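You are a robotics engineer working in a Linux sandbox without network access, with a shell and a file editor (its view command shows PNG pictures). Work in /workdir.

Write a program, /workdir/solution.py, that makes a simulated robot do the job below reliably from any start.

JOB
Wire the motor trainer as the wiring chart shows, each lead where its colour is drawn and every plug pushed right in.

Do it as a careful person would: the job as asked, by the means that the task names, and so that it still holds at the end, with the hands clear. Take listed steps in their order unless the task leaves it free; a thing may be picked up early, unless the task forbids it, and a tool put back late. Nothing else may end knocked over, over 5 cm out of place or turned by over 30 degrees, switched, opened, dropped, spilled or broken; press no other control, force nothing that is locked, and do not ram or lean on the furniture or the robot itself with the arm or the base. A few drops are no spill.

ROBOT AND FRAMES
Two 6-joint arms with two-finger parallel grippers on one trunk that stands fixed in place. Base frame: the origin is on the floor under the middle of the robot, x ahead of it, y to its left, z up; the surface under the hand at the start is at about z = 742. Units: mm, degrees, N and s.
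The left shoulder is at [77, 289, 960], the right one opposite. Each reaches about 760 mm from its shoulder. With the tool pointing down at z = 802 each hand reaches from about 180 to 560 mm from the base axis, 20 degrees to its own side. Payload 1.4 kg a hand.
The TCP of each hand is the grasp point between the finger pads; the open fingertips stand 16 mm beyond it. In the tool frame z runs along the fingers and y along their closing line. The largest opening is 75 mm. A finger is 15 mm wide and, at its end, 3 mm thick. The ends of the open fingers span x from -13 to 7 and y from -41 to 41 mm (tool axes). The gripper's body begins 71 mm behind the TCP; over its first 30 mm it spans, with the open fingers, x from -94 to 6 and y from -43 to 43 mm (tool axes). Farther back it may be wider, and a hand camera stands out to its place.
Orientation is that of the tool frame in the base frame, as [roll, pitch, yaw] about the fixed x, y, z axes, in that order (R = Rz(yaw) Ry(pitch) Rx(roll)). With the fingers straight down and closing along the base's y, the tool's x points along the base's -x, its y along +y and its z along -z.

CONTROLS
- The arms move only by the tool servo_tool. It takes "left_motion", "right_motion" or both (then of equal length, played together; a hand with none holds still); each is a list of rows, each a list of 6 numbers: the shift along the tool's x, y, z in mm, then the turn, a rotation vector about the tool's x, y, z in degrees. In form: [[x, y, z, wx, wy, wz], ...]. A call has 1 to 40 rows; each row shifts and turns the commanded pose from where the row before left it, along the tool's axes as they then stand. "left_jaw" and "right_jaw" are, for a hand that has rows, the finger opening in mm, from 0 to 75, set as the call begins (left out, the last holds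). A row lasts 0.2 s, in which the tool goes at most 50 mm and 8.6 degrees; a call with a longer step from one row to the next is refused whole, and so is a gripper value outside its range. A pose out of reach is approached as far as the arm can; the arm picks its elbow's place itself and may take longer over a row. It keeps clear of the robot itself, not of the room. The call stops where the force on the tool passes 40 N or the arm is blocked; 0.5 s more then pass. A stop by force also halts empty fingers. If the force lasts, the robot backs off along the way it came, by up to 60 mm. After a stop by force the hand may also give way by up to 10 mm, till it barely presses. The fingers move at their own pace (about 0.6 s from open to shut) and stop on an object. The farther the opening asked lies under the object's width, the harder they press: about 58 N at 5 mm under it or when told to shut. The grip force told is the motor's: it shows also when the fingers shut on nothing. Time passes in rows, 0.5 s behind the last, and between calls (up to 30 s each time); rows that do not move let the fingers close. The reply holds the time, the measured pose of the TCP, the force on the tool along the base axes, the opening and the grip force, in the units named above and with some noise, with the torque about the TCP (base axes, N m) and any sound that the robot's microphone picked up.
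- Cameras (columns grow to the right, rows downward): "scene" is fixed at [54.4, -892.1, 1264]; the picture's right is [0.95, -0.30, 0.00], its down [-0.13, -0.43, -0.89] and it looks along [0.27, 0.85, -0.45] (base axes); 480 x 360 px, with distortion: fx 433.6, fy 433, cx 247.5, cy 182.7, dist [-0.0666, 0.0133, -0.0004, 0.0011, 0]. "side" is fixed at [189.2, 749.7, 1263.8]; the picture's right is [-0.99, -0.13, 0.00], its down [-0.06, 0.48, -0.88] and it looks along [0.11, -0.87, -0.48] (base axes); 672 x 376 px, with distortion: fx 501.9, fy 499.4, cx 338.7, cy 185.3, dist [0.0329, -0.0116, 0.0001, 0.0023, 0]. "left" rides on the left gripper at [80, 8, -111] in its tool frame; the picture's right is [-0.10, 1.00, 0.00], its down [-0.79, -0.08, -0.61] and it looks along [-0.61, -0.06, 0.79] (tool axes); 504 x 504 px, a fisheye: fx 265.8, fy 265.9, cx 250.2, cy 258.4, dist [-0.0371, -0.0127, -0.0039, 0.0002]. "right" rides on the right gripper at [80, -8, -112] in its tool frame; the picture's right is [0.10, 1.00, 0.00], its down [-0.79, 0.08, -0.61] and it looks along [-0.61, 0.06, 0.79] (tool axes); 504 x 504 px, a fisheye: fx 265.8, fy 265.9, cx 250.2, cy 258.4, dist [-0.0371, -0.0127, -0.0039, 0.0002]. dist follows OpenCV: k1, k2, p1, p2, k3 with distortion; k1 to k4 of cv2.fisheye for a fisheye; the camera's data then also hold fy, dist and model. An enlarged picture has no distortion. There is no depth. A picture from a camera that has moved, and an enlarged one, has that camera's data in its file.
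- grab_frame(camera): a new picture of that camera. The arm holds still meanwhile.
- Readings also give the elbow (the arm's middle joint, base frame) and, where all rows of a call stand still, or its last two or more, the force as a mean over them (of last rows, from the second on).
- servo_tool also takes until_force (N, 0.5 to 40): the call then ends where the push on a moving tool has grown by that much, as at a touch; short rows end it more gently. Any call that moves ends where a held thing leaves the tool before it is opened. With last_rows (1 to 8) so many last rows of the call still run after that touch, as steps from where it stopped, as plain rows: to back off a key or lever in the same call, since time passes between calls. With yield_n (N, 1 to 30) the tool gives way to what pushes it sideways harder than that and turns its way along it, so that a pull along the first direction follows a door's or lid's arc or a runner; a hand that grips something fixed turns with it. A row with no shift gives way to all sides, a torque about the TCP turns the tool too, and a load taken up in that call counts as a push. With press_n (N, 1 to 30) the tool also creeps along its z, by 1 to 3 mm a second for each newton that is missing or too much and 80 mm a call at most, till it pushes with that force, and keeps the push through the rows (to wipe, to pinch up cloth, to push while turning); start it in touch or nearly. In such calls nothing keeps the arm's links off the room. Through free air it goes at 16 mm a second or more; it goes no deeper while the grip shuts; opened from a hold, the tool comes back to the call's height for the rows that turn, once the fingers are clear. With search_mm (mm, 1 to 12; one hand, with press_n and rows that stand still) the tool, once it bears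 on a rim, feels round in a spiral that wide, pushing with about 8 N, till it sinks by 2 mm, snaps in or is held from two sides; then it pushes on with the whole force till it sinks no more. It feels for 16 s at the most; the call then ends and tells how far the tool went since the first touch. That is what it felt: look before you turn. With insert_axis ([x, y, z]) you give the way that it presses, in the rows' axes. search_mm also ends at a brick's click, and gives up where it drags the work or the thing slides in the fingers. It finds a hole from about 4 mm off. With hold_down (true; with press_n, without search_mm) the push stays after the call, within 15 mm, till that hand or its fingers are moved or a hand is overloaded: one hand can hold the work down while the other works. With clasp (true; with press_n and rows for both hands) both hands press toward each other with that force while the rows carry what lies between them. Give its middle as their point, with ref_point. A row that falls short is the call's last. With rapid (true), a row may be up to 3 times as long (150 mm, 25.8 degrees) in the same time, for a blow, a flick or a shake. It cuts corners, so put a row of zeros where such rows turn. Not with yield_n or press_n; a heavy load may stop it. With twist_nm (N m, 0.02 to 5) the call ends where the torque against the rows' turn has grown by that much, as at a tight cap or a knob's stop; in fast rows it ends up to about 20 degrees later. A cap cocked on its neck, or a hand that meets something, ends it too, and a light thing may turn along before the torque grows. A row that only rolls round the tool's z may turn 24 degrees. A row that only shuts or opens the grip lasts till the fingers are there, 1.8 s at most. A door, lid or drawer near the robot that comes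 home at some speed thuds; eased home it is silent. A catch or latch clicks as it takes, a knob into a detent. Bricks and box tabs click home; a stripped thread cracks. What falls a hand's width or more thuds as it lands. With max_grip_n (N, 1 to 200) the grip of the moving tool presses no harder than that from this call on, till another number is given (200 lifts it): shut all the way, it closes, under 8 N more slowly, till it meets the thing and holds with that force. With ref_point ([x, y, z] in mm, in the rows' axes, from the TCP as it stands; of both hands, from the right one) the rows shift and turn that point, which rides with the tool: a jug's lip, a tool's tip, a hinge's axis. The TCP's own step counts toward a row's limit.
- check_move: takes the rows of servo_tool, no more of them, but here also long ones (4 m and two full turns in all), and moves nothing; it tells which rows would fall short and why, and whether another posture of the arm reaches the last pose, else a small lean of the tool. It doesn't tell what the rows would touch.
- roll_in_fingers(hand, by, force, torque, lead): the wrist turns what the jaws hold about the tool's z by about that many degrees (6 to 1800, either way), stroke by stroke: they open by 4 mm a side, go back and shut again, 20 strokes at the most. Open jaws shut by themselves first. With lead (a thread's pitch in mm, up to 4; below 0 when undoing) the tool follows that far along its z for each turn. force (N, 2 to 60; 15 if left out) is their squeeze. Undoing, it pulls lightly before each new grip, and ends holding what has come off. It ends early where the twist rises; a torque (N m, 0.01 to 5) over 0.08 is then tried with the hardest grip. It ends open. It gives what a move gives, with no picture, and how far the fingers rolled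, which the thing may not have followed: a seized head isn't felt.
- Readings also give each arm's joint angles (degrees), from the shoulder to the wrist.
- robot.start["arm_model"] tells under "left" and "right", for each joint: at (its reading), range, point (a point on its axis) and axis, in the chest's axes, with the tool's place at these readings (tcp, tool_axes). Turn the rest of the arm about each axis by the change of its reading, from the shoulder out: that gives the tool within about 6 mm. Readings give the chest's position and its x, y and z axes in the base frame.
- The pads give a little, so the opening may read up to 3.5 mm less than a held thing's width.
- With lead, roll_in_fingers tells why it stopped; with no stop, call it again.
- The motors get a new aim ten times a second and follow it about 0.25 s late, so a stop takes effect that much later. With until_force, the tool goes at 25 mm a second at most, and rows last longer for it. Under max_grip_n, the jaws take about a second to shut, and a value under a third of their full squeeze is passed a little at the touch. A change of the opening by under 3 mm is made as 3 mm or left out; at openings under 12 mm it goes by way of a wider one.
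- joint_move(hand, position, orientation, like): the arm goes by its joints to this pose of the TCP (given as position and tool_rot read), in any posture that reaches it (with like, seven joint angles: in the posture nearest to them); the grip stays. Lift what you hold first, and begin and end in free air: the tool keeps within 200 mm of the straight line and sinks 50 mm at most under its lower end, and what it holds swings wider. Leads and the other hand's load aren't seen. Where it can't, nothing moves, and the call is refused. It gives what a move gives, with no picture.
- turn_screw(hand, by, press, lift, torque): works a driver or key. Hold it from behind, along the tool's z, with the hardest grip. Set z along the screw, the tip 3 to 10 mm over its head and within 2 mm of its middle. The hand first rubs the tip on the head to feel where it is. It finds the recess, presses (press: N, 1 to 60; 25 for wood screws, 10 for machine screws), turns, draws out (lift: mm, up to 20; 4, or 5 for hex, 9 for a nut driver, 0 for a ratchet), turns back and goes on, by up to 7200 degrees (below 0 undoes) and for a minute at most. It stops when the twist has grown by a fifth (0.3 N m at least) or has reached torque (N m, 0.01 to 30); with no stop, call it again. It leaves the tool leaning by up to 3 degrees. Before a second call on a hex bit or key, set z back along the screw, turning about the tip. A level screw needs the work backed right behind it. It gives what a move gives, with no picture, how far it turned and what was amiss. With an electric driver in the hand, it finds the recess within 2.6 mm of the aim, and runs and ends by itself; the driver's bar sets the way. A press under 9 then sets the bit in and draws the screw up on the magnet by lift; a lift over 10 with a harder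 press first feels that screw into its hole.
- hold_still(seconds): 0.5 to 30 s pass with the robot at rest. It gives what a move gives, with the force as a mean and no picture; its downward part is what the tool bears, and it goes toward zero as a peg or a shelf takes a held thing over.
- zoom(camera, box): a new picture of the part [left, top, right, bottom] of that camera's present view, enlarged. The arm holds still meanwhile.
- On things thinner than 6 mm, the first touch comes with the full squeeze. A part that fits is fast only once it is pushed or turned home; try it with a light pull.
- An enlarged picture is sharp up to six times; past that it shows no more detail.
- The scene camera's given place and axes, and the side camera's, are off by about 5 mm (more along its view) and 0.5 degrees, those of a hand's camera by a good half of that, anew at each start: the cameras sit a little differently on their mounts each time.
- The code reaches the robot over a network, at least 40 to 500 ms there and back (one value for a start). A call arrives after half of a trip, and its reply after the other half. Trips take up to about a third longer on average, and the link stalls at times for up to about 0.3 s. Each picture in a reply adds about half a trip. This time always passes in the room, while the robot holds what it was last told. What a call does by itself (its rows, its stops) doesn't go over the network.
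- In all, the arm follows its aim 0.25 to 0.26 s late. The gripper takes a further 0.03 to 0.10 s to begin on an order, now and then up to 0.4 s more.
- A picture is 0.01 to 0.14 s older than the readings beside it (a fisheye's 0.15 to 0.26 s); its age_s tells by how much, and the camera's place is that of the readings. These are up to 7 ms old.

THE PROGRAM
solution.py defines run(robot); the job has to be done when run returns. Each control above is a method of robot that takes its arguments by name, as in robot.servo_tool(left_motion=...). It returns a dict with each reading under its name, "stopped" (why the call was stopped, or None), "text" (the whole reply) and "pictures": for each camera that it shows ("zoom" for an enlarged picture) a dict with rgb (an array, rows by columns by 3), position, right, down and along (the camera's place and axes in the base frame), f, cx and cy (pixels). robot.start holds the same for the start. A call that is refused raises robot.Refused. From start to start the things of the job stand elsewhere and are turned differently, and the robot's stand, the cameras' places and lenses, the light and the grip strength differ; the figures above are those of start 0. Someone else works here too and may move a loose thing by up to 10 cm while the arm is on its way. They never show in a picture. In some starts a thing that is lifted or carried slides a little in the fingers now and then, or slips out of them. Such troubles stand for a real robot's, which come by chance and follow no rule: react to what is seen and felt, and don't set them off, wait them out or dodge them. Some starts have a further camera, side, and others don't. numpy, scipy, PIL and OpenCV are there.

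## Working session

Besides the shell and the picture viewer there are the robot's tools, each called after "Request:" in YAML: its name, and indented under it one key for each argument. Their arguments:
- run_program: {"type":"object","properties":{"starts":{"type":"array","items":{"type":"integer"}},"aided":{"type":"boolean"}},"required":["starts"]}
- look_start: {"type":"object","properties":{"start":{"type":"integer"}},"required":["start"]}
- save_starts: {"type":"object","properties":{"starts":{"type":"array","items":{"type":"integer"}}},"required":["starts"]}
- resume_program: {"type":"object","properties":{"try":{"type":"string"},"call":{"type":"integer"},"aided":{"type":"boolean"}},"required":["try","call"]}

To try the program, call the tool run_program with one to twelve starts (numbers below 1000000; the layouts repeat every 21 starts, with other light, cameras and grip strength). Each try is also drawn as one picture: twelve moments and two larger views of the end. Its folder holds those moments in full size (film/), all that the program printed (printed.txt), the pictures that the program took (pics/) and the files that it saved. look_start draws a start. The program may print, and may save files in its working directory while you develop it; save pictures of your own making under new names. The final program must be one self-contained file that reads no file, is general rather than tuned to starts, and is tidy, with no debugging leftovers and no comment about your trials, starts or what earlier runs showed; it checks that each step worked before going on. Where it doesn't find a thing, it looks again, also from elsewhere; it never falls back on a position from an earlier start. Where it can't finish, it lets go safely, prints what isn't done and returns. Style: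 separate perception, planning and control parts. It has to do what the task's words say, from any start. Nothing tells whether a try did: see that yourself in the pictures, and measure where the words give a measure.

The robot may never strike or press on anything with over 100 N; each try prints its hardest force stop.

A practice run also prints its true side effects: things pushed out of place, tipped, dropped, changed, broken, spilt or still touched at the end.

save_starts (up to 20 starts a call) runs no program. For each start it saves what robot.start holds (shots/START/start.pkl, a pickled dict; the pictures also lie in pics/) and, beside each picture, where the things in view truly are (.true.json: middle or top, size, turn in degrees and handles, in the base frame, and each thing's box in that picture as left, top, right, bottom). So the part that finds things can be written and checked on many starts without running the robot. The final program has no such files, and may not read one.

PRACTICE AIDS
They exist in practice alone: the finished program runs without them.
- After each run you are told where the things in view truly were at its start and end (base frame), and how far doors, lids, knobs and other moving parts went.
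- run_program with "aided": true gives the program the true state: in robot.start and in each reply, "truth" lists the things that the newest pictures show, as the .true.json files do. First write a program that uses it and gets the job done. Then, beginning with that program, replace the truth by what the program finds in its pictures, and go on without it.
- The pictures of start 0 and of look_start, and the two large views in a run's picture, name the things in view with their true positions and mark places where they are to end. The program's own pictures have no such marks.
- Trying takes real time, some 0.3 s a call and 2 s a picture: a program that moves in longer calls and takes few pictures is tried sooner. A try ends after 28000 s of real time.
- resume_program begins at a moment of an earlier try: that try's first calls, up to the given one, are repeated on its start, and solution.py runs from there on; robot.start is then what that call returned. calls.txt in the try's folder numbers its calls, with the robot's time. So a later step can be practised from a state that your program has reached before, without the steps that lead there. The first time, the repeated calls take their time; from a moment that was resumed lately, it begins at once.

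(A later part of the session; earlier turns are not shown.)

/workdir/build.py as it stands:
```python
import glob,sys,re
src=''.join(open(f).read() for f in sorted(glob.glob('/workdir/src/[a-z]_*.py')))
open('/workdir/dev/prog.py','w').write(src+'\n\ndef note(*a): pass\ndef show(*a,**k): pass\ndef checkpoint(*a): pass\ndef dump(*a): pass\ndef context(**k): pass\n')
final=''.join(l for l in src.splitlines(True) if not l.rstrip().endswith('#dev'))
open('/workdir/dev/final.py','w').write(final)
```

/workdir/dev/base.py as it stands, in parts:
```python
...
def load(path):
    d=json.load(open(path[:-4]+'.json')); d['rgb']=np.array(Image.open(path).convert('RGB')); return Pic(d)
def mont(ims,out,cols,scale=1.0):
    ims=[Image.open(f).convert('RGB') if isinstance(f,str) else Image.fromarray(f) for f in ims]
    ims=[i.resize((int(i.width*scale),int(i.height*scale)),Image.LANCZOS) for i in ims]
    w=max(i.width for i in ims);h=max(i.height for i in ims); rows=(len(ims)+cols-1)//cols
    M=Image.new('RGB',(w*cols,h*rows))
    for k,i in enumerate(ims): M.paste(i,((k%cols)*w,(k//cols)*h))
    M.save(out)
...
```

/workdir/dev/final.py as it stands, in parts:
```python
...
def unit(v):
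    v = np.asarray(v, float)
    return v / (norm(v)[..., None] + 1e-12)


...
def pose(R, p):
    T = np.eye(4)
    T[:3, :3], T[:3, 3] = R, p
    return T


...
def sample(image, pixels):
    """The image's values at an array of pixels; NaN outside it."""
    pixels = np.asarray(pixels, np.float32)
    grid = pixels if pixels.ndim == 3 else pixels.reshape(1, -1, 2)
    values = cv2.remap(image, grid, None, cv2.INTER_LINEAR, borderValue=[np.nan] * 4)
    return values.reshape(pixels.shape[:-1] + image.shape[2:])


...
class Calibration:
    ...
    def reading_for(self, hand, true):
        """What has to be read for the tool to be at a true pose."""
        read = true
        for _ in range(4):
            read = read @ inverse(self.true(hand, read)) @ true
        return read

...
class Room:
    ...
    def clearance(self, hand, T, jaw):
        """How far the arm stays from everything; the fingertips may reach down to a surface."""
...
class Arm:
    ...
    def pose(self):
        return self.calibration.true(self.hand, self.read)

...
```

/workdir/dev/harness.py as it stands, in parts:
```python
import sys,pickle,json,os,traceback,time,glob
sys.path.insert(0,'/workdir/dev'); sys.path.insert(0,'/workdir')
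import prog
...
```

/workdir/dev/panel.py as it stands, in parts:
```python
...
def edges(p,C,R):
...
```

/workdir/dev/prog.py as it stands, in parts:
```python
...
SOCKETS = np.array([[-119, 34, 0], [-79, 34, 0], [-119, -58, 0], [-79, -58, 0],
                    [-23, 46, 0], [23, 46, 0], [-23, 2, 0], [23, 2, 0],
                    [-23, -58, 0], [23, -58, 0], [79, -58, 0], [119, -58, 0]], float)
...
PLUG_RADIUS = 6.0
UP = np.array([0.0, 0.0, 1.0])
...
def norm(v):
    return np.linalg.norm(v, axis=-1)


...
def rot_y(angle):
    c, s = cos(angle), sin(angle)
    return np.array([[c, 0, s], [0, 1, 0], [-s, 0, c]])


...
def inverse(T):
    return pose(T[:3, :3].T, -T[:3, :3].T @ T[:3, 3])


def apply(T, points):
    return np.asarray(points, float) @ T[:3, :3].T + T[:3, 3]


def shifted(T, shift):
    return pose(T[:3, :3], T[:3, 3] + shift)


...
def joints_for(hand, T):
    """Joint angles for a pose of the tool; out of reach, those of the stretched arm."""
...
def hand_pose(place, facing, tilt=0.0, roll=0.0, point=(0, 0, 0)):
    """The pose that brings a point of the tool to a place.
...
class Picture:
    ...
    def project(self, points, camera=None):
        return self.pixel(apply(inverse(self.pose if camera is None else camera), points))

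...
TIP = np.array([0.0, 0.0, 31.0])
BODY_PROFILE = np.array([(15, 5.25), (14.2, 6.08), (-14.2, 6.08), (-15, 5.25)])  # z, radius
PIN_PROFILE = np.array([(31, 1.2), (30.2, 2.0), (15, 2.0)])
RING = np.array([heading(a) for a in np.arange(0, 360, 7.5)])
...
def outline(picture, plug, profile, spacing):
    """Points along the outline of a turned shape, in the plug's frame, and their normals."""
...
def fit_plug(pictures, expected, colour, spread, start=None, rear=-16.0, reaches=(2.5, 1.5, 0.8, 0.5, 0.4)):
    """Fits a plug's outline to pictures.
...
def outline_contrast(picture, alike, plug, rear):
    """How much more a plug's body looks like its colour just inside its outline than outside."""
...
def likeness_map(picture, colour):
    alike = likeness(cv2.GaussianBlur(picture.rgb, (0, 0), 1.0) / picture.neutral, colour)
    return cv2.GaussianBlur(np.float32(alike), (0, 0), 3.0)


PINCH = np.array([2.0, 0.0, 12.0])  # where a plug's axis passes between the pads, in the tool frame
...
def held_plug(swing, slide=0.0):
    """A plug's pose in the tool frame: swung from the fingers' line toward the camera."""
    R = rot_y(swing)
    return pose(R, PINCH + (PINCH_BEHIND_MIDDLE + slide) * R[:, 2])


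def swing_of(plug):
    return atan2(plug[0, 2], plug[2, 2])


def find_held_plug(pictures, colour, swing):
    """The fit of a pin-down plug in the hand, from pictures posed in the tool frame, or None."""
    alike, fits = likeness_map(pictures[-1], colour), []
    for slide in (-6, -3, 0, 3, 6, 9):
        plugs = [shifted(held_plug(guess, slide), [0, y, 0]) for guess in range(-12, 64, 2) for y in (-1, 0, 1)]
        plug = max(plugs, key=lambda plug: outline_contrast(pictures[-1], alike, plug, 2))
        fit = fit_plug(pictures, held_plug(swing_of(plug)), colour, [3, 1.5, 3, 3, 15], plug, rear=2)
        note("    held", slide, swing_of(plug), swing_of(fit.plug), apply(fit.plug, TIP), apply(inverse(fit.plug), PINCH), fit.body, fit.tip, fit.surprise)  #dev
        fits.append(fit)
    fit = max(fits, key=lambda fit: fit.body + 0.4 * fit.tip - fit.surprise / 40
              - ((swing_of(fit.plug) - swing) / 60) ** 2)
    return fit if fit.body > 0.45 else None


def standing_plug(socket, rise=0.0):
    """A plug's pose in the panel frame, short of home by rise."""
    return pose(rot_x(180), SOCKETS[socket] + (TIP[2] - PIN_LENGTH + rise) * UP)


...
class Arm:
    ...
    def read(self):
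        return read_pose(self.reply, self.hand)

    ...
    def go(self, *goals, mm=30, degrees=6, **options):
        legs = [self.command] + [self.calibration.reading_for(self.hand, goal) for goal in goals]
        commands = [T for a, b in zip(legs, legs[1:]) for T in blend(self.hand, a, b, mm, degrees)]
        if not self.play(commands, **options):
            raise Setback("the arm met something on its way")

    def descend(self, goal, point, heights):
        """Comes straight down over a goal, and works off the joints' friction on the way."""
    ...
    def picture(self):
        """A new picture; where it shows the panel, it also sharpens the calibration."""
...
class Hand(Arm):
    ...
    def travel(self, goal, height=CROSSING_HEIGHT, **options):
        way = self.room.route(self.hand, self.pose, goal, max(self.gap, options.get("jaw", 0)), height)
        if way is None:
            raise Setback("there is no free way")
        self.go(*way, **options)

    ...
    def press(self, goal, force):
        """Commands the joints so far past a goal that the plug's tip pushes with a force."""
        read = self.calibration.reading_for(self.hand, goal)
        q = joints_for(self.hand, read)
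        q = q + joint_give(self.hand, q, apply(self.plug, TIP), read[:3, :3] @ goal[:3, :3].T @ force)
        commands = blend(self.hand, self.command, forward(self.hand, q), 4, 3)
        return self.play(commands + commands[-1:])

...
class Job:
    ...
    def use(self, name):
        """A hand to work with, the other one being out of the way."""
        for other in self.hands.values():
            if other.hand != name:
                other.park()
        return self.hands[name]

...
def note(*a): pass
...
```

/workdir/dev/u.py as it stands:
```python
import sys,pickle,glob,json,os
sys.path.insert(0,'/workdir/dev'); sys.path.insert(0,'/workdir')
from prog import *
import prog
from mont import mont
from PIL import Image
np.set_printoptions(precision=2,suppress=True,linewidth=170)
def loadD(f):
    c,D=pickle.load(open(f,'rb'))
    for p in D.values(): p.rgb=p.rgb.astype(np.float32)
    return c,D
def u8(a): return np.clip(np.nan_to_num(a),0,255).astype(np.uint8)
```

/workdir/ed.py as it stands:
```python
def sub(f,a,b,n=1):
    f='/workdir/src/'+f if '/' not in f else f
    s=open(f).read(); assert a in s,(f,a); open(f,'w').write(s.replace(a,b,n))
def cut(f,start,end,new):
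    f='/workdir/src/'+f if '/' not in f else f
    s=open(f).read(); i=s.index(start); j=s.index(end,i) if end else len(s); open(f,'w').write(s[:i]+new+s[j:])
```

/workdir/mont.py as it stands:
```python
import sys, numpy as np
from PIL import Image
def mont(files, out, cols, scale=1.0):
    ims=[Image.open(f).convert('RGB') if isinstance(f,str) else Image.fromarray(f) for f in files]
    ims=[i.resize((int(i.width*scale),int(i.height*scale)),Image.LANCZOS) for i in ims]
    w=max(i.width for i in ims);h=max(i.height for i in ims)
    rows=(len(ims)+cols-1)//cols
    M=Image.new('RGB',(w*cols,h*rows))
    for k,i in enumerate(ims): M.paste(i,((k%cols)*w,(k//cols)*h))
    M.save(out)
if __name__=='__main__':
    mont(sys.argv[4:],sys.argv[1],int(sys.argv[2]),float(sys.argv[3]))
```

View /workdir/runs/020_start0/film.png

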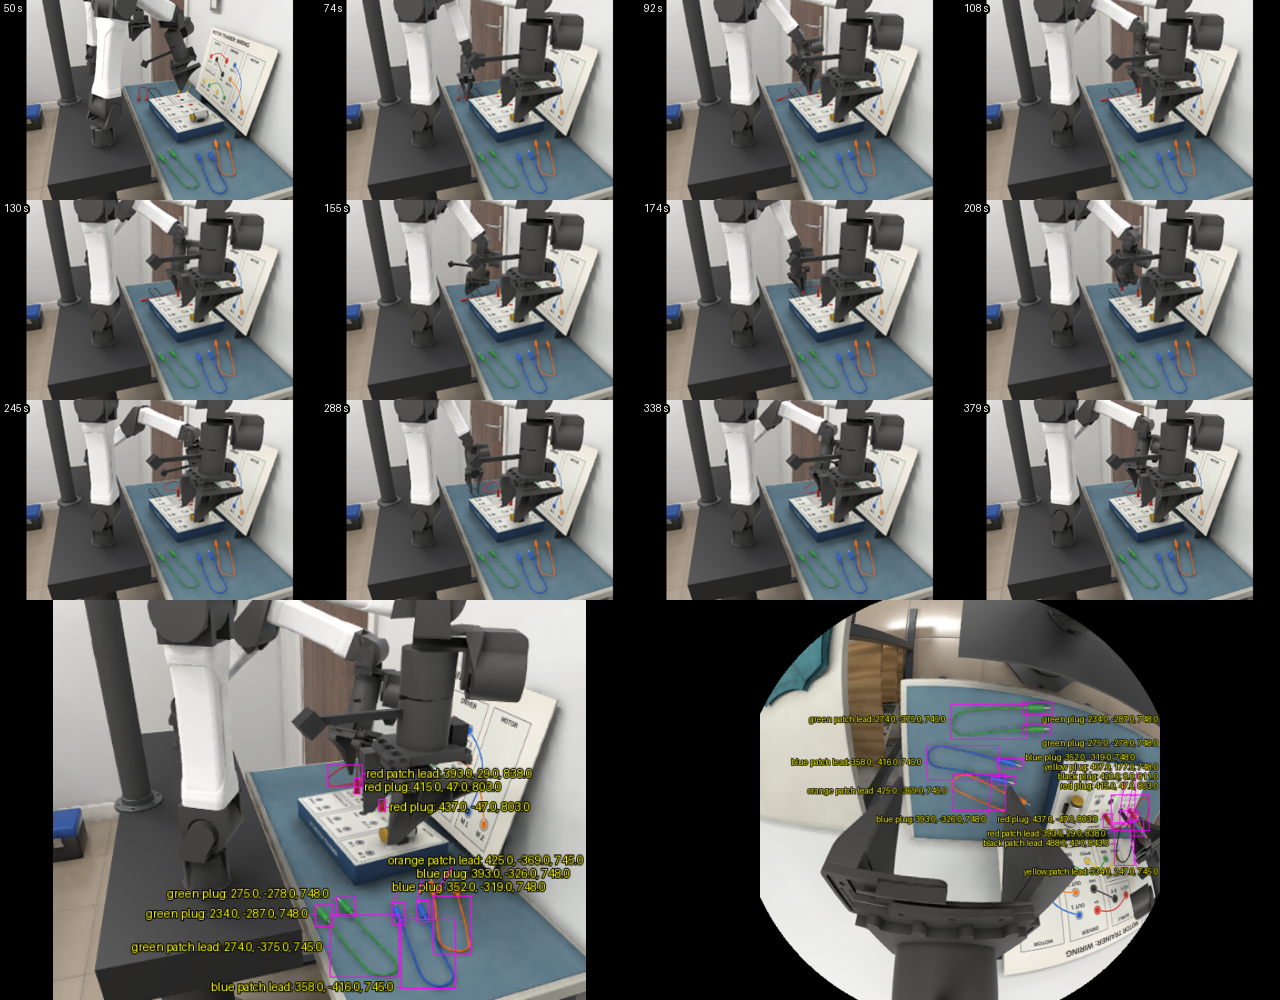

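```bash
cd /workdir; cat > dev/t11.py <<'E'
from u import *
import prog,time
run=sys.argv[1]
ims=[]
def show(kind,pics,plug,edges,found):
    p=pics[0]; im=u8(p.rgb).copy()
    for u,ok in zip(p.project(apply(plug,edges[0][0])),found): cv2.circle(im,tuple(np.int32(u*16)),14,(0,255,255) if ok else (255,0,255),-1,8,4)
    last[0]=im[0:480,100:400]
prog.show=show; last=[0]
for f in sorted(glob.glob('/workdir/runs/%s*/fits/d*.pkl'%run)):
    d=pickle.load(open(f,'rb')); p=d['pic']; p.rgb=p.rgb.astype(np.float32); tool,plug=d['a']
    P=inverse(d['panel'])@tool
    if d['tag']=='held':
        r=find_held_plug([p],d['colour'],swing_of(plug))
        if r: r=fit_plug([p],r.plug,d['colour'],[3,1.5,3,3,15],rear=2,reaches=(.5,)); ims.append(last[0]); print(f[-14:],'swing %.1f'%swing_of(r.plug),'yaw %.1f'%(57.3*r.plug[1,2]),apply(r.plug,TIP),'%.2f %.2f'%(r.body,r.tip))
    else:
        T=inverse(P)@standing_plug(d['socket']); E=P@plug
        print(f[-14:],'true swing %.1f'%swing_of(T),'yaw %.1f'%(57.3*T[1,2]),apply(T,TIP),'| est in panel: tip',apply(E,TIP)-SOCKETS[d['socket']],'front',apply(E,[0,0,15])-SOCKETS[d['socket']],'lean',57.3*E[:2,2])
        im=u8(p.rgb).copy()
        for Q,c in ((T,(0,255,0)),(plug,(255,0,255))):
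            for u in p.project(apply(Q,outline(p,Q,BODY_PROFILE,4)[0])): cv2.circle(im,tuple(np.int32(u*16)),14,c,-1,8,4)
        ims.append(im[0:480,100:400])
mont(ims,'/workdir/v/a.png',6)
E
cd dev; python3 t11.py 020
```

```text
d0050_held.pkl swing 15.9 yaw -0.4 [15.41 -0.05 50.08] 1.00 1.00
d0084_home.pkl true swing 15.3 yaw -0.4 [14.01 -0.43 51.47] | est in panel: tip [ -0.44   0.75 -16.21] front [-0.33  0.65 -0.21] lean [-0.41  0.34]
d0131_held.pkl swing 13.8 yaw -0.5 [10.37 -0.14 47.87] 0.97 1.00
d0166_home.pkl true swing 14.0 yaw -1.0 [ 9.64 -0.36 48.6 ] | est in panel: tip [ -0.21  -0.16 -16.35] front [-0.09 -0.25 -0.35] lean [-0.42  0.33]
d0195_held.pkl swing 21.1 yaw 0.3 [17.57  0.05 48.48] 1.00 0.54
d0242_home.pkl true swing 20.6 yaw -0.3 [18.76 -0.87 57.48] | est in panel: tip [-0.22  1.79 -7.72] front [-0.27  1.54  8.28] lean [0.16 0.88]
```

View /workdir/v/a.png

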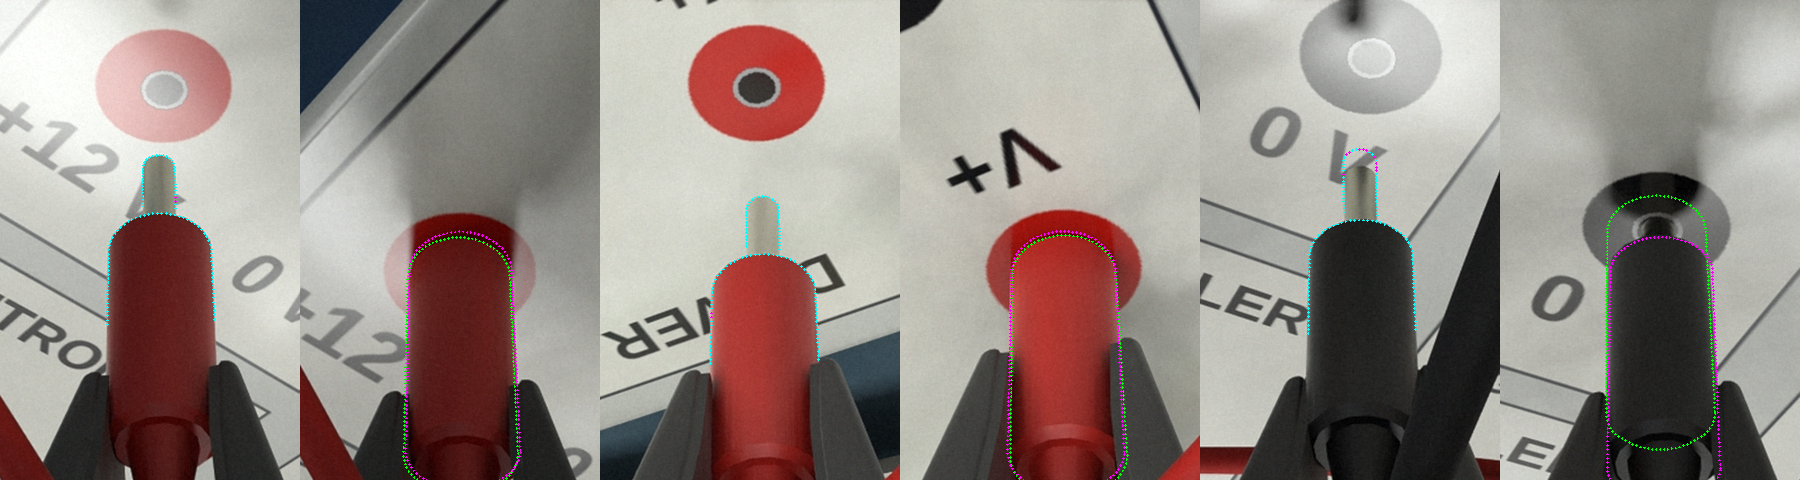

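```bash
cd /workdir; cat > dev/t12.py <<'E'
from u import *
ims=[]
for f in ['020_start0/fits/d0050_held','020_start0/fits/d0131_held','019_start0/fits/d0105_held','020_start0/fits/d0195_held']:
    d=pickle.load(open('/workdir/runs/%s.pkl'%f,'rb')); p=d['pic']; p.rgb=p.rgb.astype(np.float32)
    r=find_held_plug([p],d['colour'],15).plug
    c=np.int32(p.project(apply(r,[0,0,-15]))); x0,y0=c[0]-75,min(c[1]-80,504-130); K=3
    im=cv2.resize(u8(255*(p.rgb[y0:y0+130,x0:x0+150]/255)**0.6),None,fx=K,fy=K,interpolation=cv2.INTER_CUBIC); ims.append(im.copy())
    for z,rad in ((-14.2,6.08),(-15,5.25),(-15,3.5)):
        for u in (p.project(apply(r,RING*rad+z*UP))-[x0,y0]+.5)*K-.5: cv2.circle(im,tuple(np.int32(u*16)),20,(0,255,255),-1,8,4)
    ims.append(im)
mont(ims[::2]+ims[1::2],'/workdir/v/a.png',4)
E
cd dev; python3 t12.py
```

```text
(no output)
```

View /workdir/v/a.png

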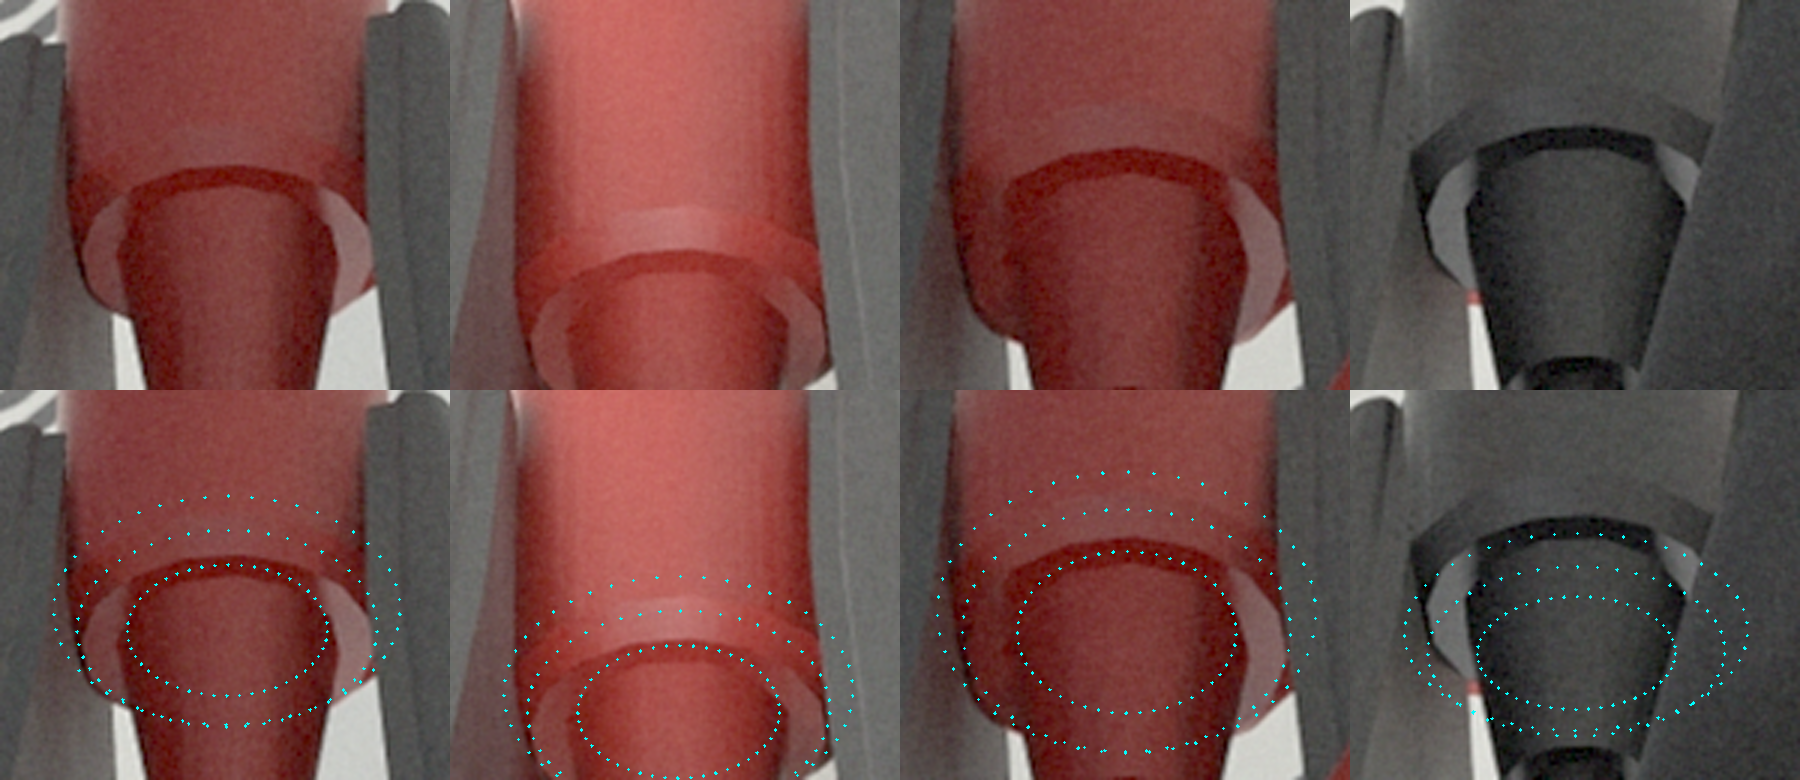

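```bash
cd /workdir; cat > dev/t13.py <<'E'
from u import *
ims=[]
for f,col in [('020_start0/fits/0029','red'),('020_start0/fits/0173','black'),('020_start0/fits/0093','red')]:
    p,r=pickle.load(open('/workdir/runs/%s.pkl'%f,'rb')); p.rgb=p.rgb.astype(np.float32)
    a=np.arange(-28,36,.07); b=np.arange(-9,9,.07)
    ax=r[:3,2]; v=unit(r[:3,3]-p.pose[:3,3]); side=unit(np.cross(ax,v)); print('angle to axis',np.degrees(np.arccos(ax@v)))
    G=r[:3,3]+a[None,:,None]*ax+b[:,None,None]*side
    im=u8(255*(sample(p.rgb,p.project(G))/255)**.7).copy()
    for z in (-16,-15,15,31): cv2.line(im,(int((z+28)/.07),0),(int((z+28)/.07),45),(0,255,255),1)
    for y in (-6,6): cv2.line(im,(0,int((y+9)/.07)),(160,int((y+9)/.07)),(0,255,255),1)
    ims.append(im)
mont(ims,'/workdir/v/a.png',1)
E
cd dev; python3 t13.py
```

```text
angle to axis 77.48917061151217
angle to axis 80.03477261842565
angle to axis 97.3460860355332
```

View /workdir/v/a.png

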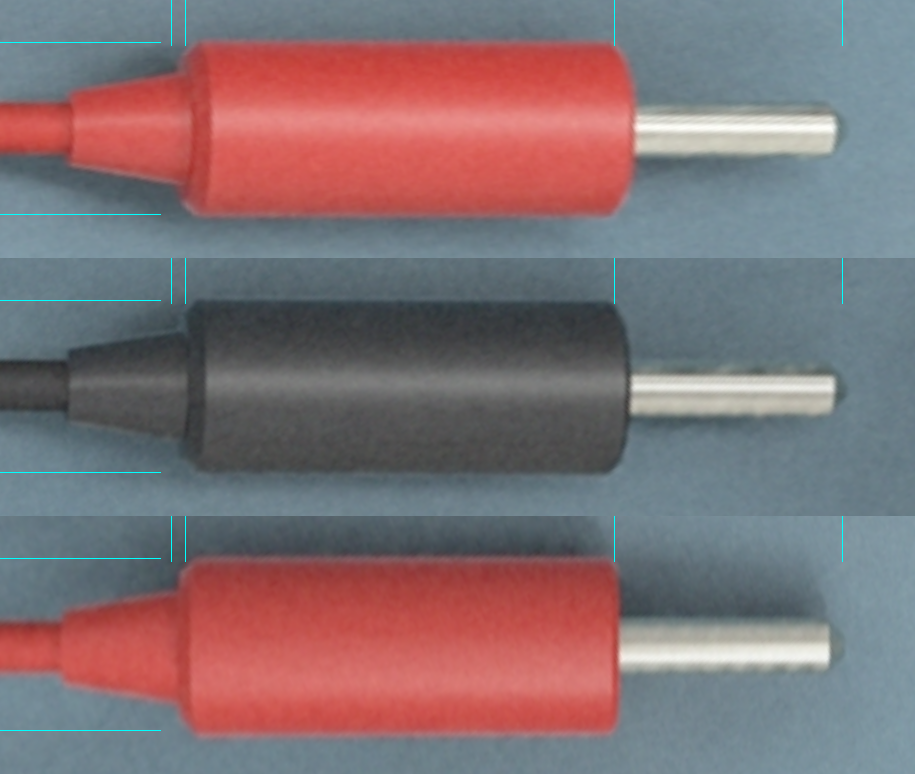

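```bash
cd /workdir; python3 - <<'E'
from ed import *
sub('d_plugs.py','[(15, 5.25), (14.2, 6.08), (-14.2, 6.08), (-15, 5.25)]','[(15, 5.6), (14.5, 6.08), (-14, 6.08), (-15, 5.05)]')
sub('d_plugs.py','[(31, 1.2), (30.2, 2.0), (15, 2.0)]','[(31, 1.0), (30, 2.0), (15, 2.0)]')
cut('d_plugs.py','def find_held_plug','def standing_plug','''def end_support(picture, plugs):
    """For each pose of a held plug, how clearly its tip and the rim of its rear face show."""
    smooth = cv2.GaussianBlur(picture.rgb, (0, 0), 1.2)
    rim = BODY_PROFILE[-1, 0] * UP + BODY_PROFILE[-1, 1] * RING[np.arange(-5, 6)]
    support = []
    for plug in plugs:
        pin, normals, _ = outline(picture, plug, PIN_PROFILE, 2.0)
        at_tip = pin[:, 2] > TIP[2] - 1.05
        pixels, normals = picture.project(apply(plug, pin[at_tip])), normals[at_tip]
        across, along = (norm(sample(smooth, pixels + 1.5 * d) - sample(smooth, pixels - 1.5 * d))
                         for d in (normals, normals[:, ::-1] * [1, -1]))
        pixels = picture.project(apply(plug, rim))
        bevel, face = (sample(smooth, pixels + [0, d]).sum(-1) for d in (-2, 2))
        support.append([np.tanh(np.maximum(across - along, 0) / 14).mean(),
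                        np.tanh((bevel - face) / (bevel + 30) / 0.12).mean()])
    return np.nan_to_num(support)


def find_held_plug(pictures, colour):
    """The pose of a pin-down plug in the hand and how sure it is, from 0 to 1.

    The pictures are posed in the tool frame. The body's front is found first; the swing about it
    is then told by the plug's two ends, as print or a cable can spoil either of them.
    """
    alike, fits = likeness_map(pictures[-1], colour), []
    for slide in (-5, 0, 5):
        plugs = [shifted(held_plug(swing, slide), [0, y, 0]) for swing in range(-12, 64, 2) for y in (-1, 0, 1)]
        plug = max(plugs, key=lambda plug: outline_contrast(pictures[-1], alike, plug, 2))
        fits.append(fit_plug(pictures, held_plug(swing_of(plug)), colour, [3, 1.5, 3, 3, 15], plug, rear=2))
    fit = max(fits, key=lambda fit: fit.body - fit.surprise / 40)
    front = pose(np.eye(3), [PLUG_RADIUS, 0, BODY_PROFILE[1, 0]])
    for turns in (np.arange(-24, 24, 0.5), np.arange(-3, 3, 0.25)):
        plugs = [fit.plug @ front @ pose(rot_y(turn), np.zeros(3)) @ inverse(front) for turn in turns]
        support = np.max([end_support(picture, plugs) for picture in pictures], 0)
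        score = cv2.GaussianBlur(support.sum(1), (1, 5), 1.0)[:, 0]
        best = score.argmax()
        note("    ends", swing_of(fit.plug), "tip", [(round(swing_of(plugs[i]), 1), round(support[i, k], 2)) for k in (0, 1) for i in [support[:, k].argmax()]], "best", swing_of(plugs[best]), support[best])  #dev
        fit = fit_plug(pictures, plugs[best], colour, [3, 1, 3, 2, 0.2], rear=2, reaches=(0.8, 0.5, 0.4))
    note("    held", swing_of(fit.plug), apply(fit.plug, TIP), apply(inverse(fit.plug), PINCH), fit.body, fit.tip)  #dev
    return fit.plug, min(fit.body, support[best].sum() / 1.5)


''')
E
python3 build.py; cat > dev/t11.py <<'E'
from u import *
import prog,time
ims=[]
if len(sys.argv)>2: prog.note=lambda *a:print(*[round(float(x),2) if isinstance(x,float) else x for x in a])
np.set_printoptions(legacy='1.25')
def show(kind,pics,plug,edges,found):
    p=pics[0]; im=u8(p.rgb).copy()
    for u,ok in zip(p.project(apply(plug,edges[0][0])),found): cv2.circle(im,tuple(np.int32(u*16)),14,(0,255,255) if ok else (255,0,255),-1,8,4)
    for u in p.project(apply(plug,-15*UP+5.05*RING[np.arange(-6,7)])): cv2.circle(im,tuple(np.int32(u*16)),14,(0,255,0),-1,8,4)
    last[0]=im[0:504,100:400]
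prog.show=show; last=[0]
for f in sorted(f for run in sys.argv[1].split(',') for f in glob.glob('/workdir/runs/%s*/fits/d*.pkl'%run)):
    d=pickle.load(open(f,'rb')); p=d['pic']; p.rgb=p.rgb.astype(np.float32); tool,plug=d['a']
    P=inverse(d['panel'])@tool
    if d['tag']=='held':
        t=time.time(); r,sure=find_held_plug([p],d['colour']); ims.append(last[0]); print(f[-14:],'swing %.1f'%swing_of(r),'yaw %.1f'%(57.3*r[1,2]),apply(r,TIP),'sure %.2f t %.1f'%(sure,time.time()-t))
    elif d['tag']=='home':
        T=inverse(P)@standing_plug(d['socket']); print(f[-14:],'TRUE swing %.1f'%swing_of(T),'yaw %.1f'%(57.3*T[1,2]),apply(T,TIP))
mont(ims,'/workdir/v/a.png',7,.85)
E
cd dev; python3 t11.py 019,020 v
```

```text
    ends 57.31 tip [(41.3, 0.18), (69.3, 0.76)] best 38.81 [0.13 0.68]
    ends 38.83 tip [(41.1, 0.27), (41.6, 0.51)] best 41.58 [0.22 0.51]
    held 41.62 [36.63 -0.54 34.17] [-11.17  -0.51  -8.58] 0.82 0.56
d0053_held.pkl swing 41.6 yaw -1.5 [36.63 -0.54 34.17] sure 0.49 t 0.4
    ends 56.8 tip [(56.8, 0.99), (78.8, 0.11)] best 56.8 [0.99 0.  ]
    ends 56.79 tip [(56.8, 0.99), (53.8, 0.0)] best 56.54 [0.99 0.  ]
    held 56.53 [40.61 -0.02 30.76] [ -5.64  -0.12 -11.55] 0.99 0.83
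d0057_held.pkl swing 56.5 yaw -0.2 [40.61 -0.02 30.76] sure 0.66 t 0.4
    ends 9.65 tip [(9.6, 1.0), (10.1, 0.99)] best 10.15 [1.   0.99]
    ends 10.1 tip [(9.8, 1.0), (9.8, 0.99)] best 9.85 [1.   0.99]
    held 9.81 [10.32 -0.23 48.31] [-2.   -0.15 -6.2 ] 1.0 0.0
d0105_held.pkl swing 9.8 yaw -0.6 [10.32 -0.23 48.31] sure 1.00 t 0.4
    ends 12.47 tip [(9.5, 0.68), (9.5, 0.97)] best 9.47 [0.68 0.97]
    ends 9.48 tip [(9.5, 0.69), (9.5, 0.99)] best 9.48 [0.69 0.99]
    held 9.49 [10.53 -0.04 47.58] [-2.54 -0.22 -5.5 ] 1.0 0.0
d0110_held.pkl swing 9.5 yaw -0.4 [10.53 -0.04 47.58] sure 1.00 t 0.4
d0127_home.pkl TRUE swing 2.3 yaw 0.8 [ 4.32  2.9  66.29]
    ends 16.99 tip [(17.0, 1.0), (17.5, 0.93)] best 17.49 [1.   0.93]
    ends 17.44 tip [(17.2, 1.0), (17.4, 0.93)] best 17.44 [1.   0.93]
    held 17.4 [15.78 -0.   49.79] [-1.85 -0.15 -9.18] 1.0 0.0
d0050_held.pkl swing 17.4 yaw -0.2 [15.78 -0.   49.79] sure 1.00 t 0.3
d0084_home.pkl TRUE swing 15.3 yaw -0.4 [14.01 -0.43 51.47]
    ends 15.0 tip [(15.0, 0.99), (15.5, 0.96)] best 15.5 [0.99 0.96]
    ends 15.45 tip [(15.2, 0.99), (15.5, 0.97)] best 15.45 [0.99 0.97]
    held 15.4 [10.68 -0.11 47.79] [ 1.13 -0.09 -5.81] 0.97 0.0
d0131_held.pkl swing 15.4 yaw -0.3 [10.68 -0.11 47.79] sure 0.97 t 0.3
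d0166_home.pkl TRUE swing 14.0 yaw -1.0 [ 9.64 -0.36 48.6 ]
    ends 22.91 tip [(15.4, 0.77), (14.4, 0.77)] best 14.41 [0.74 0.77]
    ends 14.43 tip [(15.4, 0.82), (14.4, 0.88)] best 15.18 [0.8  0.82]
    held 15.18 [15.44 -0.18 48.7 ] [-3.36 -0.06 -7.94] 1.0 0.0
d0195_held.pkl swing 15.2 yaw -0.4 [15.44 -0.18 48.7 ] sure 1.00 t 0.3
d0242_home.pkl TRUE swing 20.6 yaw -0.3 [18.76 -0.87 57.48]
```

```bash
cd /workdir; F=runs/020_start0/fits; L=$(ls runs/020_start0/pics/*_left.png | tail -1); python3 mont.py v/a.png 4 0.9 $F/0088_0.jpg $F/0170_0.jpg $F/0246_0.jpg $L; ./lg 020 52 58 | grep desc;  ./lg 020 197 213 | grep desc
```

```text
 52 desc 8 [-0.7 2.2 2. ]
 53 desc 5 [-0.4 1. 4.4]
 54 desc 2.5 [1.8 -0.9 6. ]
 55 desc 0 [0. -1. 2.2]
 56 desc -3.5 [-0.7 -0.1 3.1]
 197 desc 8 [-1.9 -1.4 4.2]
 198 desc 5 [-0.6 -0.7 4.7]
 199 desc 2.5 [-0.4 -0.7 2.8]
 200 desc 0 [-0. 0.4 2.5]
 201 desc -3.5 [0.1 0.1 4. ]
 207 desc 8 [-0.6 0.5 2.8]
 208 desc 5 [0.2 0.5 4.8]
 209 desc 2.5 [0.8 -1.5 3. ]
 210 desc 0 [-1.2 0.8 -0. ]
 211 desc -3.5 [-1.7 1.4 3.1]
```

View /workdir/v/a.png

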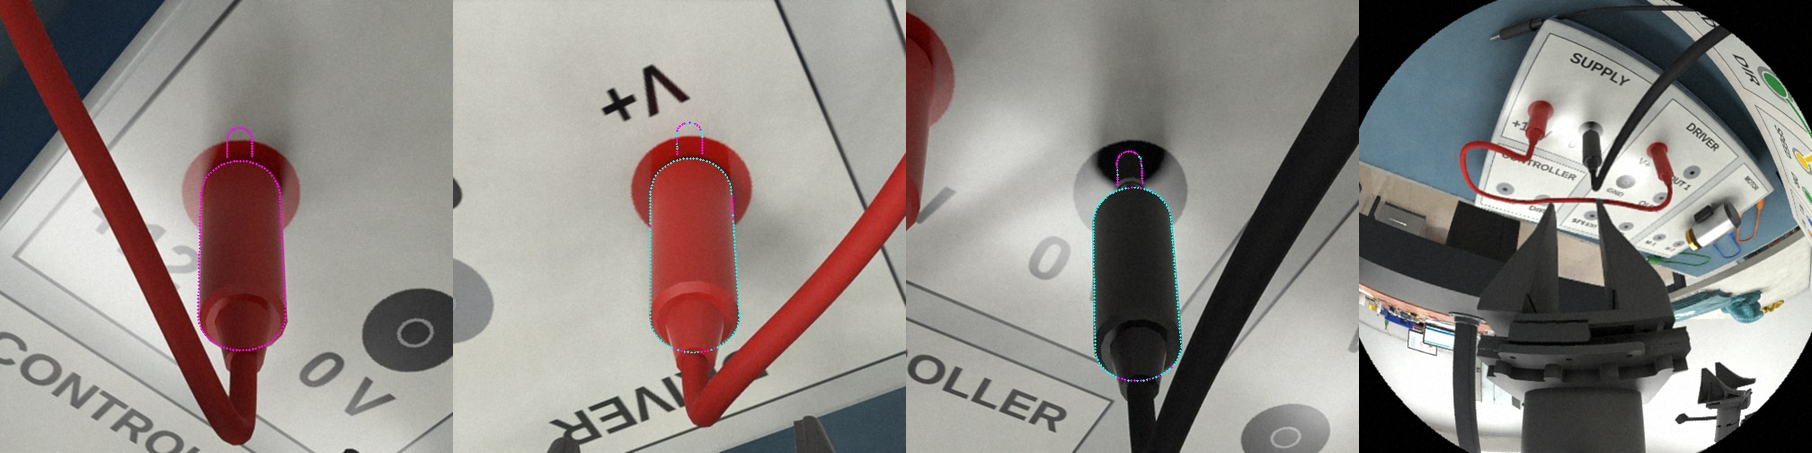

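```bash
cd /workdir; cat > solution.py <<'E'
import sys; sys.path.insert(0,'/workdir/dev')
import harness,prog
from prog import *
def exp(job,R):
    for name,spot,facing in (('left',[100,-20,0],-50),('left',[-110,-25,0],-120)):
        h=job.use(name); h.plug=pose(np.eye(3),[0,0,16-31])
        P=apply(job.calibration.panel,spot); T=hand_pose(P+1*UP,facing,15,0,[2,0,16])
        h.travel(shifted(T,20*UP),jaw=0); h.descend(T,[2,0,16],(10,4,-2))
        prog.note('at',P,joints_for(name,h.read))
        for F in (8,14,18,22,26,29,32,35,38):
            ok=h.press(T,-F*UP); q=joints_for(name,h.command)-joints_for(name,h.read)
            prog.note(F,h.force,h.command[:3,3]-h.read[:3,3],norm(h.command[:3,3]-h.read[:3,3]),q,apply(h.pose,[2,0,16])-P)
            if not ok: break
        h.press(T,0*UP); h.go(shifted(T,20*UP)); h.descend(T,[2,0,16],(10,4,-2))
        h.press(T,-12*UP)
        d=unit(h.command[:3,3]-h.read[:3,3])
        for F in (20,30,30):
            r=R.servo_tool(left_motion=[[0]*6]*10,press_n=F,insert_axis=(h.command[:3,:3].T@d).tolist()); h.reply=r
            prog.note('press_n',F,r['stopped'],h.force,apply(h.pose,[2,0,16])-P,r['text'][:200].replace('\n',' | '))
        break_=R.servo_tool(left_motion=[[0,0,-40,0,0,0]]*4); h.reply=break_; h.command=h.read
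def run(robot): harness.go(robot,resume='/workdir/runs/018_start0/ck/0025.pkl',then=exp)
E
```

```text
(no output)
```

Request:
resume_program:
  try: "018_start0"
  call: 25

```text
start 0: the program ran to its end; ended at 60 s after 2 calls; force stops 0; side effects: none; picture: runs/021_start0/film.png
truly, at the start (base frame, mm): red patch lead middle [292.0, 246.0, 745.0]; red plug middle [250.0, 156.0, 748.0], turned 162.0 degrees; red plug middle [290.0, 151.0, 748.0], turned 164.0 degrees; black patch lead middle [350.0, 220.0, 745.0]; black plug middle [329.0, 126.0, 748.0], turned -4.0 degrees; black plug middle [371.0, 125.0, 748.0], turned 2.0 degrees; yellow patch lead middle [534.0, 247.0, 745.0]; yellow plug middle [467.0, 177.0, 748.0], turned -29.0 degrees; yellow plug middle [503.0, 155.0, 748.0], turned -29.0 degrees; green patch lead middle [274.0, -375.0, 745.0]; green plug middle [234.0, -287.0, 748.0], turned -169.0 degrees; green plug middle [275.0, -278.0, 748.0], turned 13.0 degrees; blue patch lead middle [358.0, -416.0, 745.0]; blue plug middle [352.0, -319.0, 748.0], turned -9.0 degrees; blue plug middle [393.0, -326.0, 748.0], turned 170.0 degrees; orange patch lead middle [425.0, -369.0, 745.0]
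truly, at the end (base frame, mm): red patch lead middle [292.0, 246.0, 745.0]; red plug middle [250.0, 156.0, 748.0], turned 162.0 degrees; red plug middle [290.0, 151.0, 748.0], turned 164.0 degrees; black patch lead middle [350.0, 220.0, 745.0]; black plug middle [329.0, 126.0, 748.0], turned -4.0 degrees; black plug middle [371.0, 125.0, 748.0], turned 2.0 degrees; yellow patch lead middle [534.0, 247.0, 745.0]; yellow plug middle [467.0, 177.0, 748.0], turned -29.0 degrees; yellow plug middle [503.0, 155.0, 748.0], turned -29.0 degrees; green patch lead middle [274.0, -375.0, 745.0]; green plug middle [234.0, -287.0, 748.0], turned -169.0 degrees; green plug middle [275.0, -278.0, 748.0], turned 13.0 degrees; blue patch lead middle [358.0, -416.0, 745.0]; blue plug middle [352.0, -319.0, 748.0], turned -9.0 degrees; blue plug middle [393.0, -326.0, 748.0], turned 170.0 degrees; orange patch lead middle [425.0, -369.0, 745.0]
ERR
```

```bash
cd /workdir; grep -vE "desc" runs/021_start0/log.txt | cut -c1-330
```

```text
Traceback (most recent call last):
  File "/workdir/dev/harness.py", line 44, in go
    then(job,R) if then else job.wire()
    ~~~~^^^^^^^
  File "solution.py", line 8, in exp
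    raise Setback("the arm is held back")
prog.Setback: the arm is held back
  27 END real 5 cpu 1
```

```bash
cd /workdir; grep desc runs/021_start0/log.txt; sed -i "s/\[100,-20,0\],-50/[0,75,0],-40/" solution.py; cat > dev/t14.py <<'E'
from u import *
import harness
u=pickle.Unpickler(open('/workdir/runs/018_start0/ck/0025.pkl','rb')); u.persistent_load=lambda i:None; job=u.load()
for spot,f in (([100,-20,0],-50),([0,75,0],-40)):
    P=apply(job.calibration.panel,spot); T=hand_pose(P+1*UP,f,15,0,[2,0,16]); print(P,joints_for('left',job.calibration.reading_for('left',T)),job.room.clearance('left',T,0))
E
cd dev; python3 t14.py
```

```text
  27       desc 10 [-21.4  27.2  50.4]
    h.travel(shifted(T,20*UP),jaw=0); h.descend(T,[2,0,16],(10,4,-2))
  File "/workdir/dev/prog.py", line 1190, in descend
[ 385.5 -166.   792. ] [56.2 79.2 13.8 68.7 89.5  6.3] -7.448324555933027
[466. -54. 792.] [42.2 66.7 39.  56.2 88.5  2.4] -9.670323768847595
```

```bash
cd /workdir; sed -i "s/\[0,75,0\],-40/[0,25,0],-70/" solution.py; sed -i "s/(\[100,-20,0\],-50),(\[0,75,0\],-40)/([0,25,0],-70),([-110,-25,0],-120)/" dev/t14.py; cd dev; python3 t14.py
```

```text
[416.5 -60.8 792. ] [ 46.3  56.2  59.2  48.1  81.9 -22.8] 12.155394517270565
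[352.   41.3 792. ] [ 42.   34.1  98.7  42.2  73.5 -77.7] 12.155394517270565
```

Request:
resume_program:
  try: "018_start0"
  call: 25

```text
start 0: the program ran to its end; ended at 141 s after 46 calls; force stops 1, the hardest at 41 N; side effects: none; picture: runs/022_start0/film.png
truly, at the start (base frame, mm): red patch lead middle [292.0, 246.0, 745.0]; red plug middle [250.0, 156.0, 748.0], turned 162.0 degrees; red plug middle [290.0, 151.0, 748.0], turned 164.0 degrees; black patch lead middle [350.0, 220.0, 745.0]; black plug middle [329.0, 126.0, 748.0], turned -4.0 degrees; black plug middle [371.0, 125.0, 748.0], turned 2.0 degrees; yellow patch lead middle [534.0, 247.0, 745.0]; yellow plug middle [467.0, 177.0, 748.0], turned -29.0 degrees; yellow plug middle [503.0, 155.0, 748.0], turned -29.0 degrees; green patch lead middle [274.0, -375.0, 745.0]; green plug middle [234.0, -287.0, 748.0], turned -169.0 degrees; green plug middle [275.0, -278.0, 748.0], turned 13.0 degrees; blue patch lead middle [358.0, -416.0, 745.0]; blue plug middle [352.0, -319.0, 748.0], turned -9.0 degrees; blue plug middle [393.0, -326.0, 748.0], turned 170.0 degrees; orange patch lead middle [425.0, -369.0, 745.0]
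truly, at the end (base frame, mm): red patch lead middle [292.0, 246.0, 745.0]; red plug middle [250.0, 156.0, 748.0], turned 162.0 degrees; red plug middle [290.0, 151.0, 748.0], turned 164.0 degrees; black patch lead middle [350.0, 220.0, 745.0]; black plug middle [329.0, 126.0, 748.0], turned -4.0 degrees; black plug middle [371.0, 125.0, 748.0], turned 2.0 degrees; yellow patch lead middle [534.0, 247.0, 745.0]; yellow plug middle [467.0, 177.0, 748.0], turned -29.0 degrees; yellow plug middle [503.0, 155.0, 748.0], turned -29.0 degrees; green patch lead middle [274.0, -375.0, 745.0]; green plug middle [234.0, -287.0, 748.0], turned -169.0 degrees; green plug middle [275.0, -278.0, 748.0], turned 13.0 degrees; blue patch lead middle [358.0, -416.0, 745.0]; blue plug middle [352.0, -319.0, 748.0], turned -9.0 degrees; blue plug middle [393.0, -326.0, 748.0], turned 170.0 degrees; orange patch lead middle [425.0, -369.0, 745.0]
```

```bash
cd /workdir; grep -vE "desc" runs/022_start0/log.txt | cut -c1-330
```

```text
  30 at [416.5 -60.8 792. ] [ 46.3  55.7  60.   47.2  82.1 -22.7]
  31 8 [ 3.5 -4.2  7.8] [-13.3  15.9 -30.6] 36.97 [-0.2  2.6  1.8  0.9 -0.1 -0.2] [-1.2 -1.7  0.3]
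  32 14 [ 0.   0.6 13.2] [-24.7  27.6 -50.8] 62.87 [-0.1  4.5  2.9  1.8  0.  -0.1] [-1.6 -1.6 -1.5]
  33 18 [-1.1  2.1 16.1] [-32.4  34.6 -63.7] 79.39 [ 0.   6.   3.4  2.3  0.1 -0.1] [-2.1 -0.4 -2.5]
  34 22 [ 0.6 -0.4 21.1] [-40.8  43.4 -76.1] 96.67 [ 0.   7.4  3.9  3.2  0.2 -0.1] [-2.3 -0.7 -3.4]
  35 26 [-1.8  2.4 24.1] [-48.   50.7 -86.4] 111.06 [ 0.1  8.4  4.8  3.1  0.1 -0.2] [-4.   1.1 -5.8]
  36 29 [-0.4 -0.1 26.2] [-53.6  58.1 -94.6] 123.27 [-0.   9.4  5.4  3.5  0.2 -0.2] [-5.1  0.5 -6.8]
  37 32 [ 1.  -1.4 28.2] [-59.   63.9 -98.2] 131.17 [-0.  10.   5.7  4.1  0.2 -0.1] [ -6.7   1.9 -11.9]
  38 STOP left stopped in row 5 (left hand): the arm was blocked (hand on something outside); the commanded pose is now the measured one [-2.3  1.7  3.3]
  38 35 [-2.3  1.7  3.3] [0. 0. 0.] 0.0 [0. 0. 0. 0. 0. 0.] [-1.3 -1.6  0.6]
  45 press_n 20 None [ 1.2 -1.1 19. ] [-2.6  0.1 -3. ] clock: 90.9 | left_position: [409.2, -77.2, 809.9] | left_tool_rot: [179.9, 20.5, 109.3] | left_force: [-0.7, 0.0, 22.7] | left_mean force: [1.24, -1.14, 18.96] | left_moment: [0.16, 0.04, 0.01] | left_finger_gap
  46 press_n 30 None [-1.   1.2 27. ] [ -6.2   3.4 -11.3] clock: 93.6 | left_position: [405.3, -73.7, 801.7] | left_tool_rot: [178.5, 23.4, 108.8] | left_force: [-3.2, 3.2, 30.4] | left_mean force: [-1.0, 1.25, 27.02] | left_moment: [0.18, 0.02, 0.02] | left_finger_gap:
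  47 press_n 30 stopped in row 4 (left hand): the arm was blocked (hand on something outside); the commanded pose is now the measured one [-2.4  2.2 31.6] [-2.2  0.5  1.8] clock: 95.1 | left_position: [409.0, -76.1, 815.0] | left_tool_rot: [177.4, 25.4, 108.6] | left_force: [-1.7, 1.5, 5.0] | left_mean force: [-2.4, 2.22, 31.65]
  52 at [352.   41.3 792. ] [ 42.   33.5  99.4  41.4  73.7 -77.8]
  53 8 [ 0.  -0.2  5.7] [-11.7   9.8 -19.7] 24.9 [0.1 2.2 1.3 0.1 0.  0.2] [0.5 0.5 1.7]
  54 14 [ 0.3 -0.5 12.4] [-20.2  17.8 -32. ] 41.83 [0.1 3.7 2.2 0.3 0.2 0.2] [0.1 0.7 0.6]
  55 18 [ 0.3 -0.1 15.6] [-26.2  22.9 -39.9] 52.94 [0.2 4.7 2.9 0.3 0.3 0.3] [-0.1  1.4 -0. ]
  56 22 [ 0.6 -0.7 18.5] [-32.   28.9 -47.6] 64.27 [0.2 5.7 3.4 0.5 0.4 0.2] [-0.6  1.2 -0.5]
  57 26 [ 0.4  0.2 22.4] [-37.9  35.  -54.9] 75.29 [0.2 6.6 4.2 0.5 0.5 0.3] [-1.2  1.1 -1.2]
  58 29 [-0.6 -0.2 23.7] [-41.5  38.  -58.8] 81.42 [0.2 7.2 4.5 0.4 0.6 0.3] [-2.6  2.7 -2.9]
  59 32 [ 0.7 -0.3 27.3] [-45.7  42.8 -63.7] 89.29 [0.2 8.1 4.8 0.7 0.7 0.3] [-3.4  2.6 -3.6]
  60 35 [-0.2 -0.1 28. ] [-49.2  46.  -65.2] 93.73 [0.2 8.3 5.2 0.7 0.7 0.3] [-5.   4.3 -7.4]
  61 38 [-0.9  0.3 30.6] [-53.9  50.7 -69.9] 101.83 [0.1 9.2 5.5 1.1 0.7 0.3] [-5.3  4.3 -7.9]
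  68 press_n 20 None [ 0.3 -0.7 18.4] [-1.   1.  -0.9] clock: 134.8 | left_position: [352.0, 29.0, 808.9] | left_tool_rot: [174.5, 18.0, 57.9] | left_force: [-1.2, 0.0, 22.2] | left_mean force: [0.34, -0.65, 18.41] | left_moment: [0.18, 0.01, -0.03] | left_finger_gap
  69 press_n 30 None [-2.4  1.9 30.9] [-4.8  3.8 -7.6] clock: 137.5 | left_position: [347.8, 32.1, 802.3] | left_tool_rot: [171.5, 18.5, 57.0] | left_force: [-4.5, 4.0, 36.8] | left_mean force: [-2.41, 1.89, 30.93] | left_moment: [0.18, -0.03, -0.01] | left_finger_ga
  70 press_n 30 stopped in row 4 (left hand): the force on the tool passed its limit at 41 N (the readings are from after the stop); the commanded pose is now the measured one [-3.3  3.4 37.6] [-0.1 -0.1  2.3] clock: 139.0 | left_position: [352.2, 28.6, 812.5] | left_tool_rot: [169.6, 18.6, 56.4] | left_force: [-0.7, 0.7, 4.1] |
  71 END real 66 cpu 1
```

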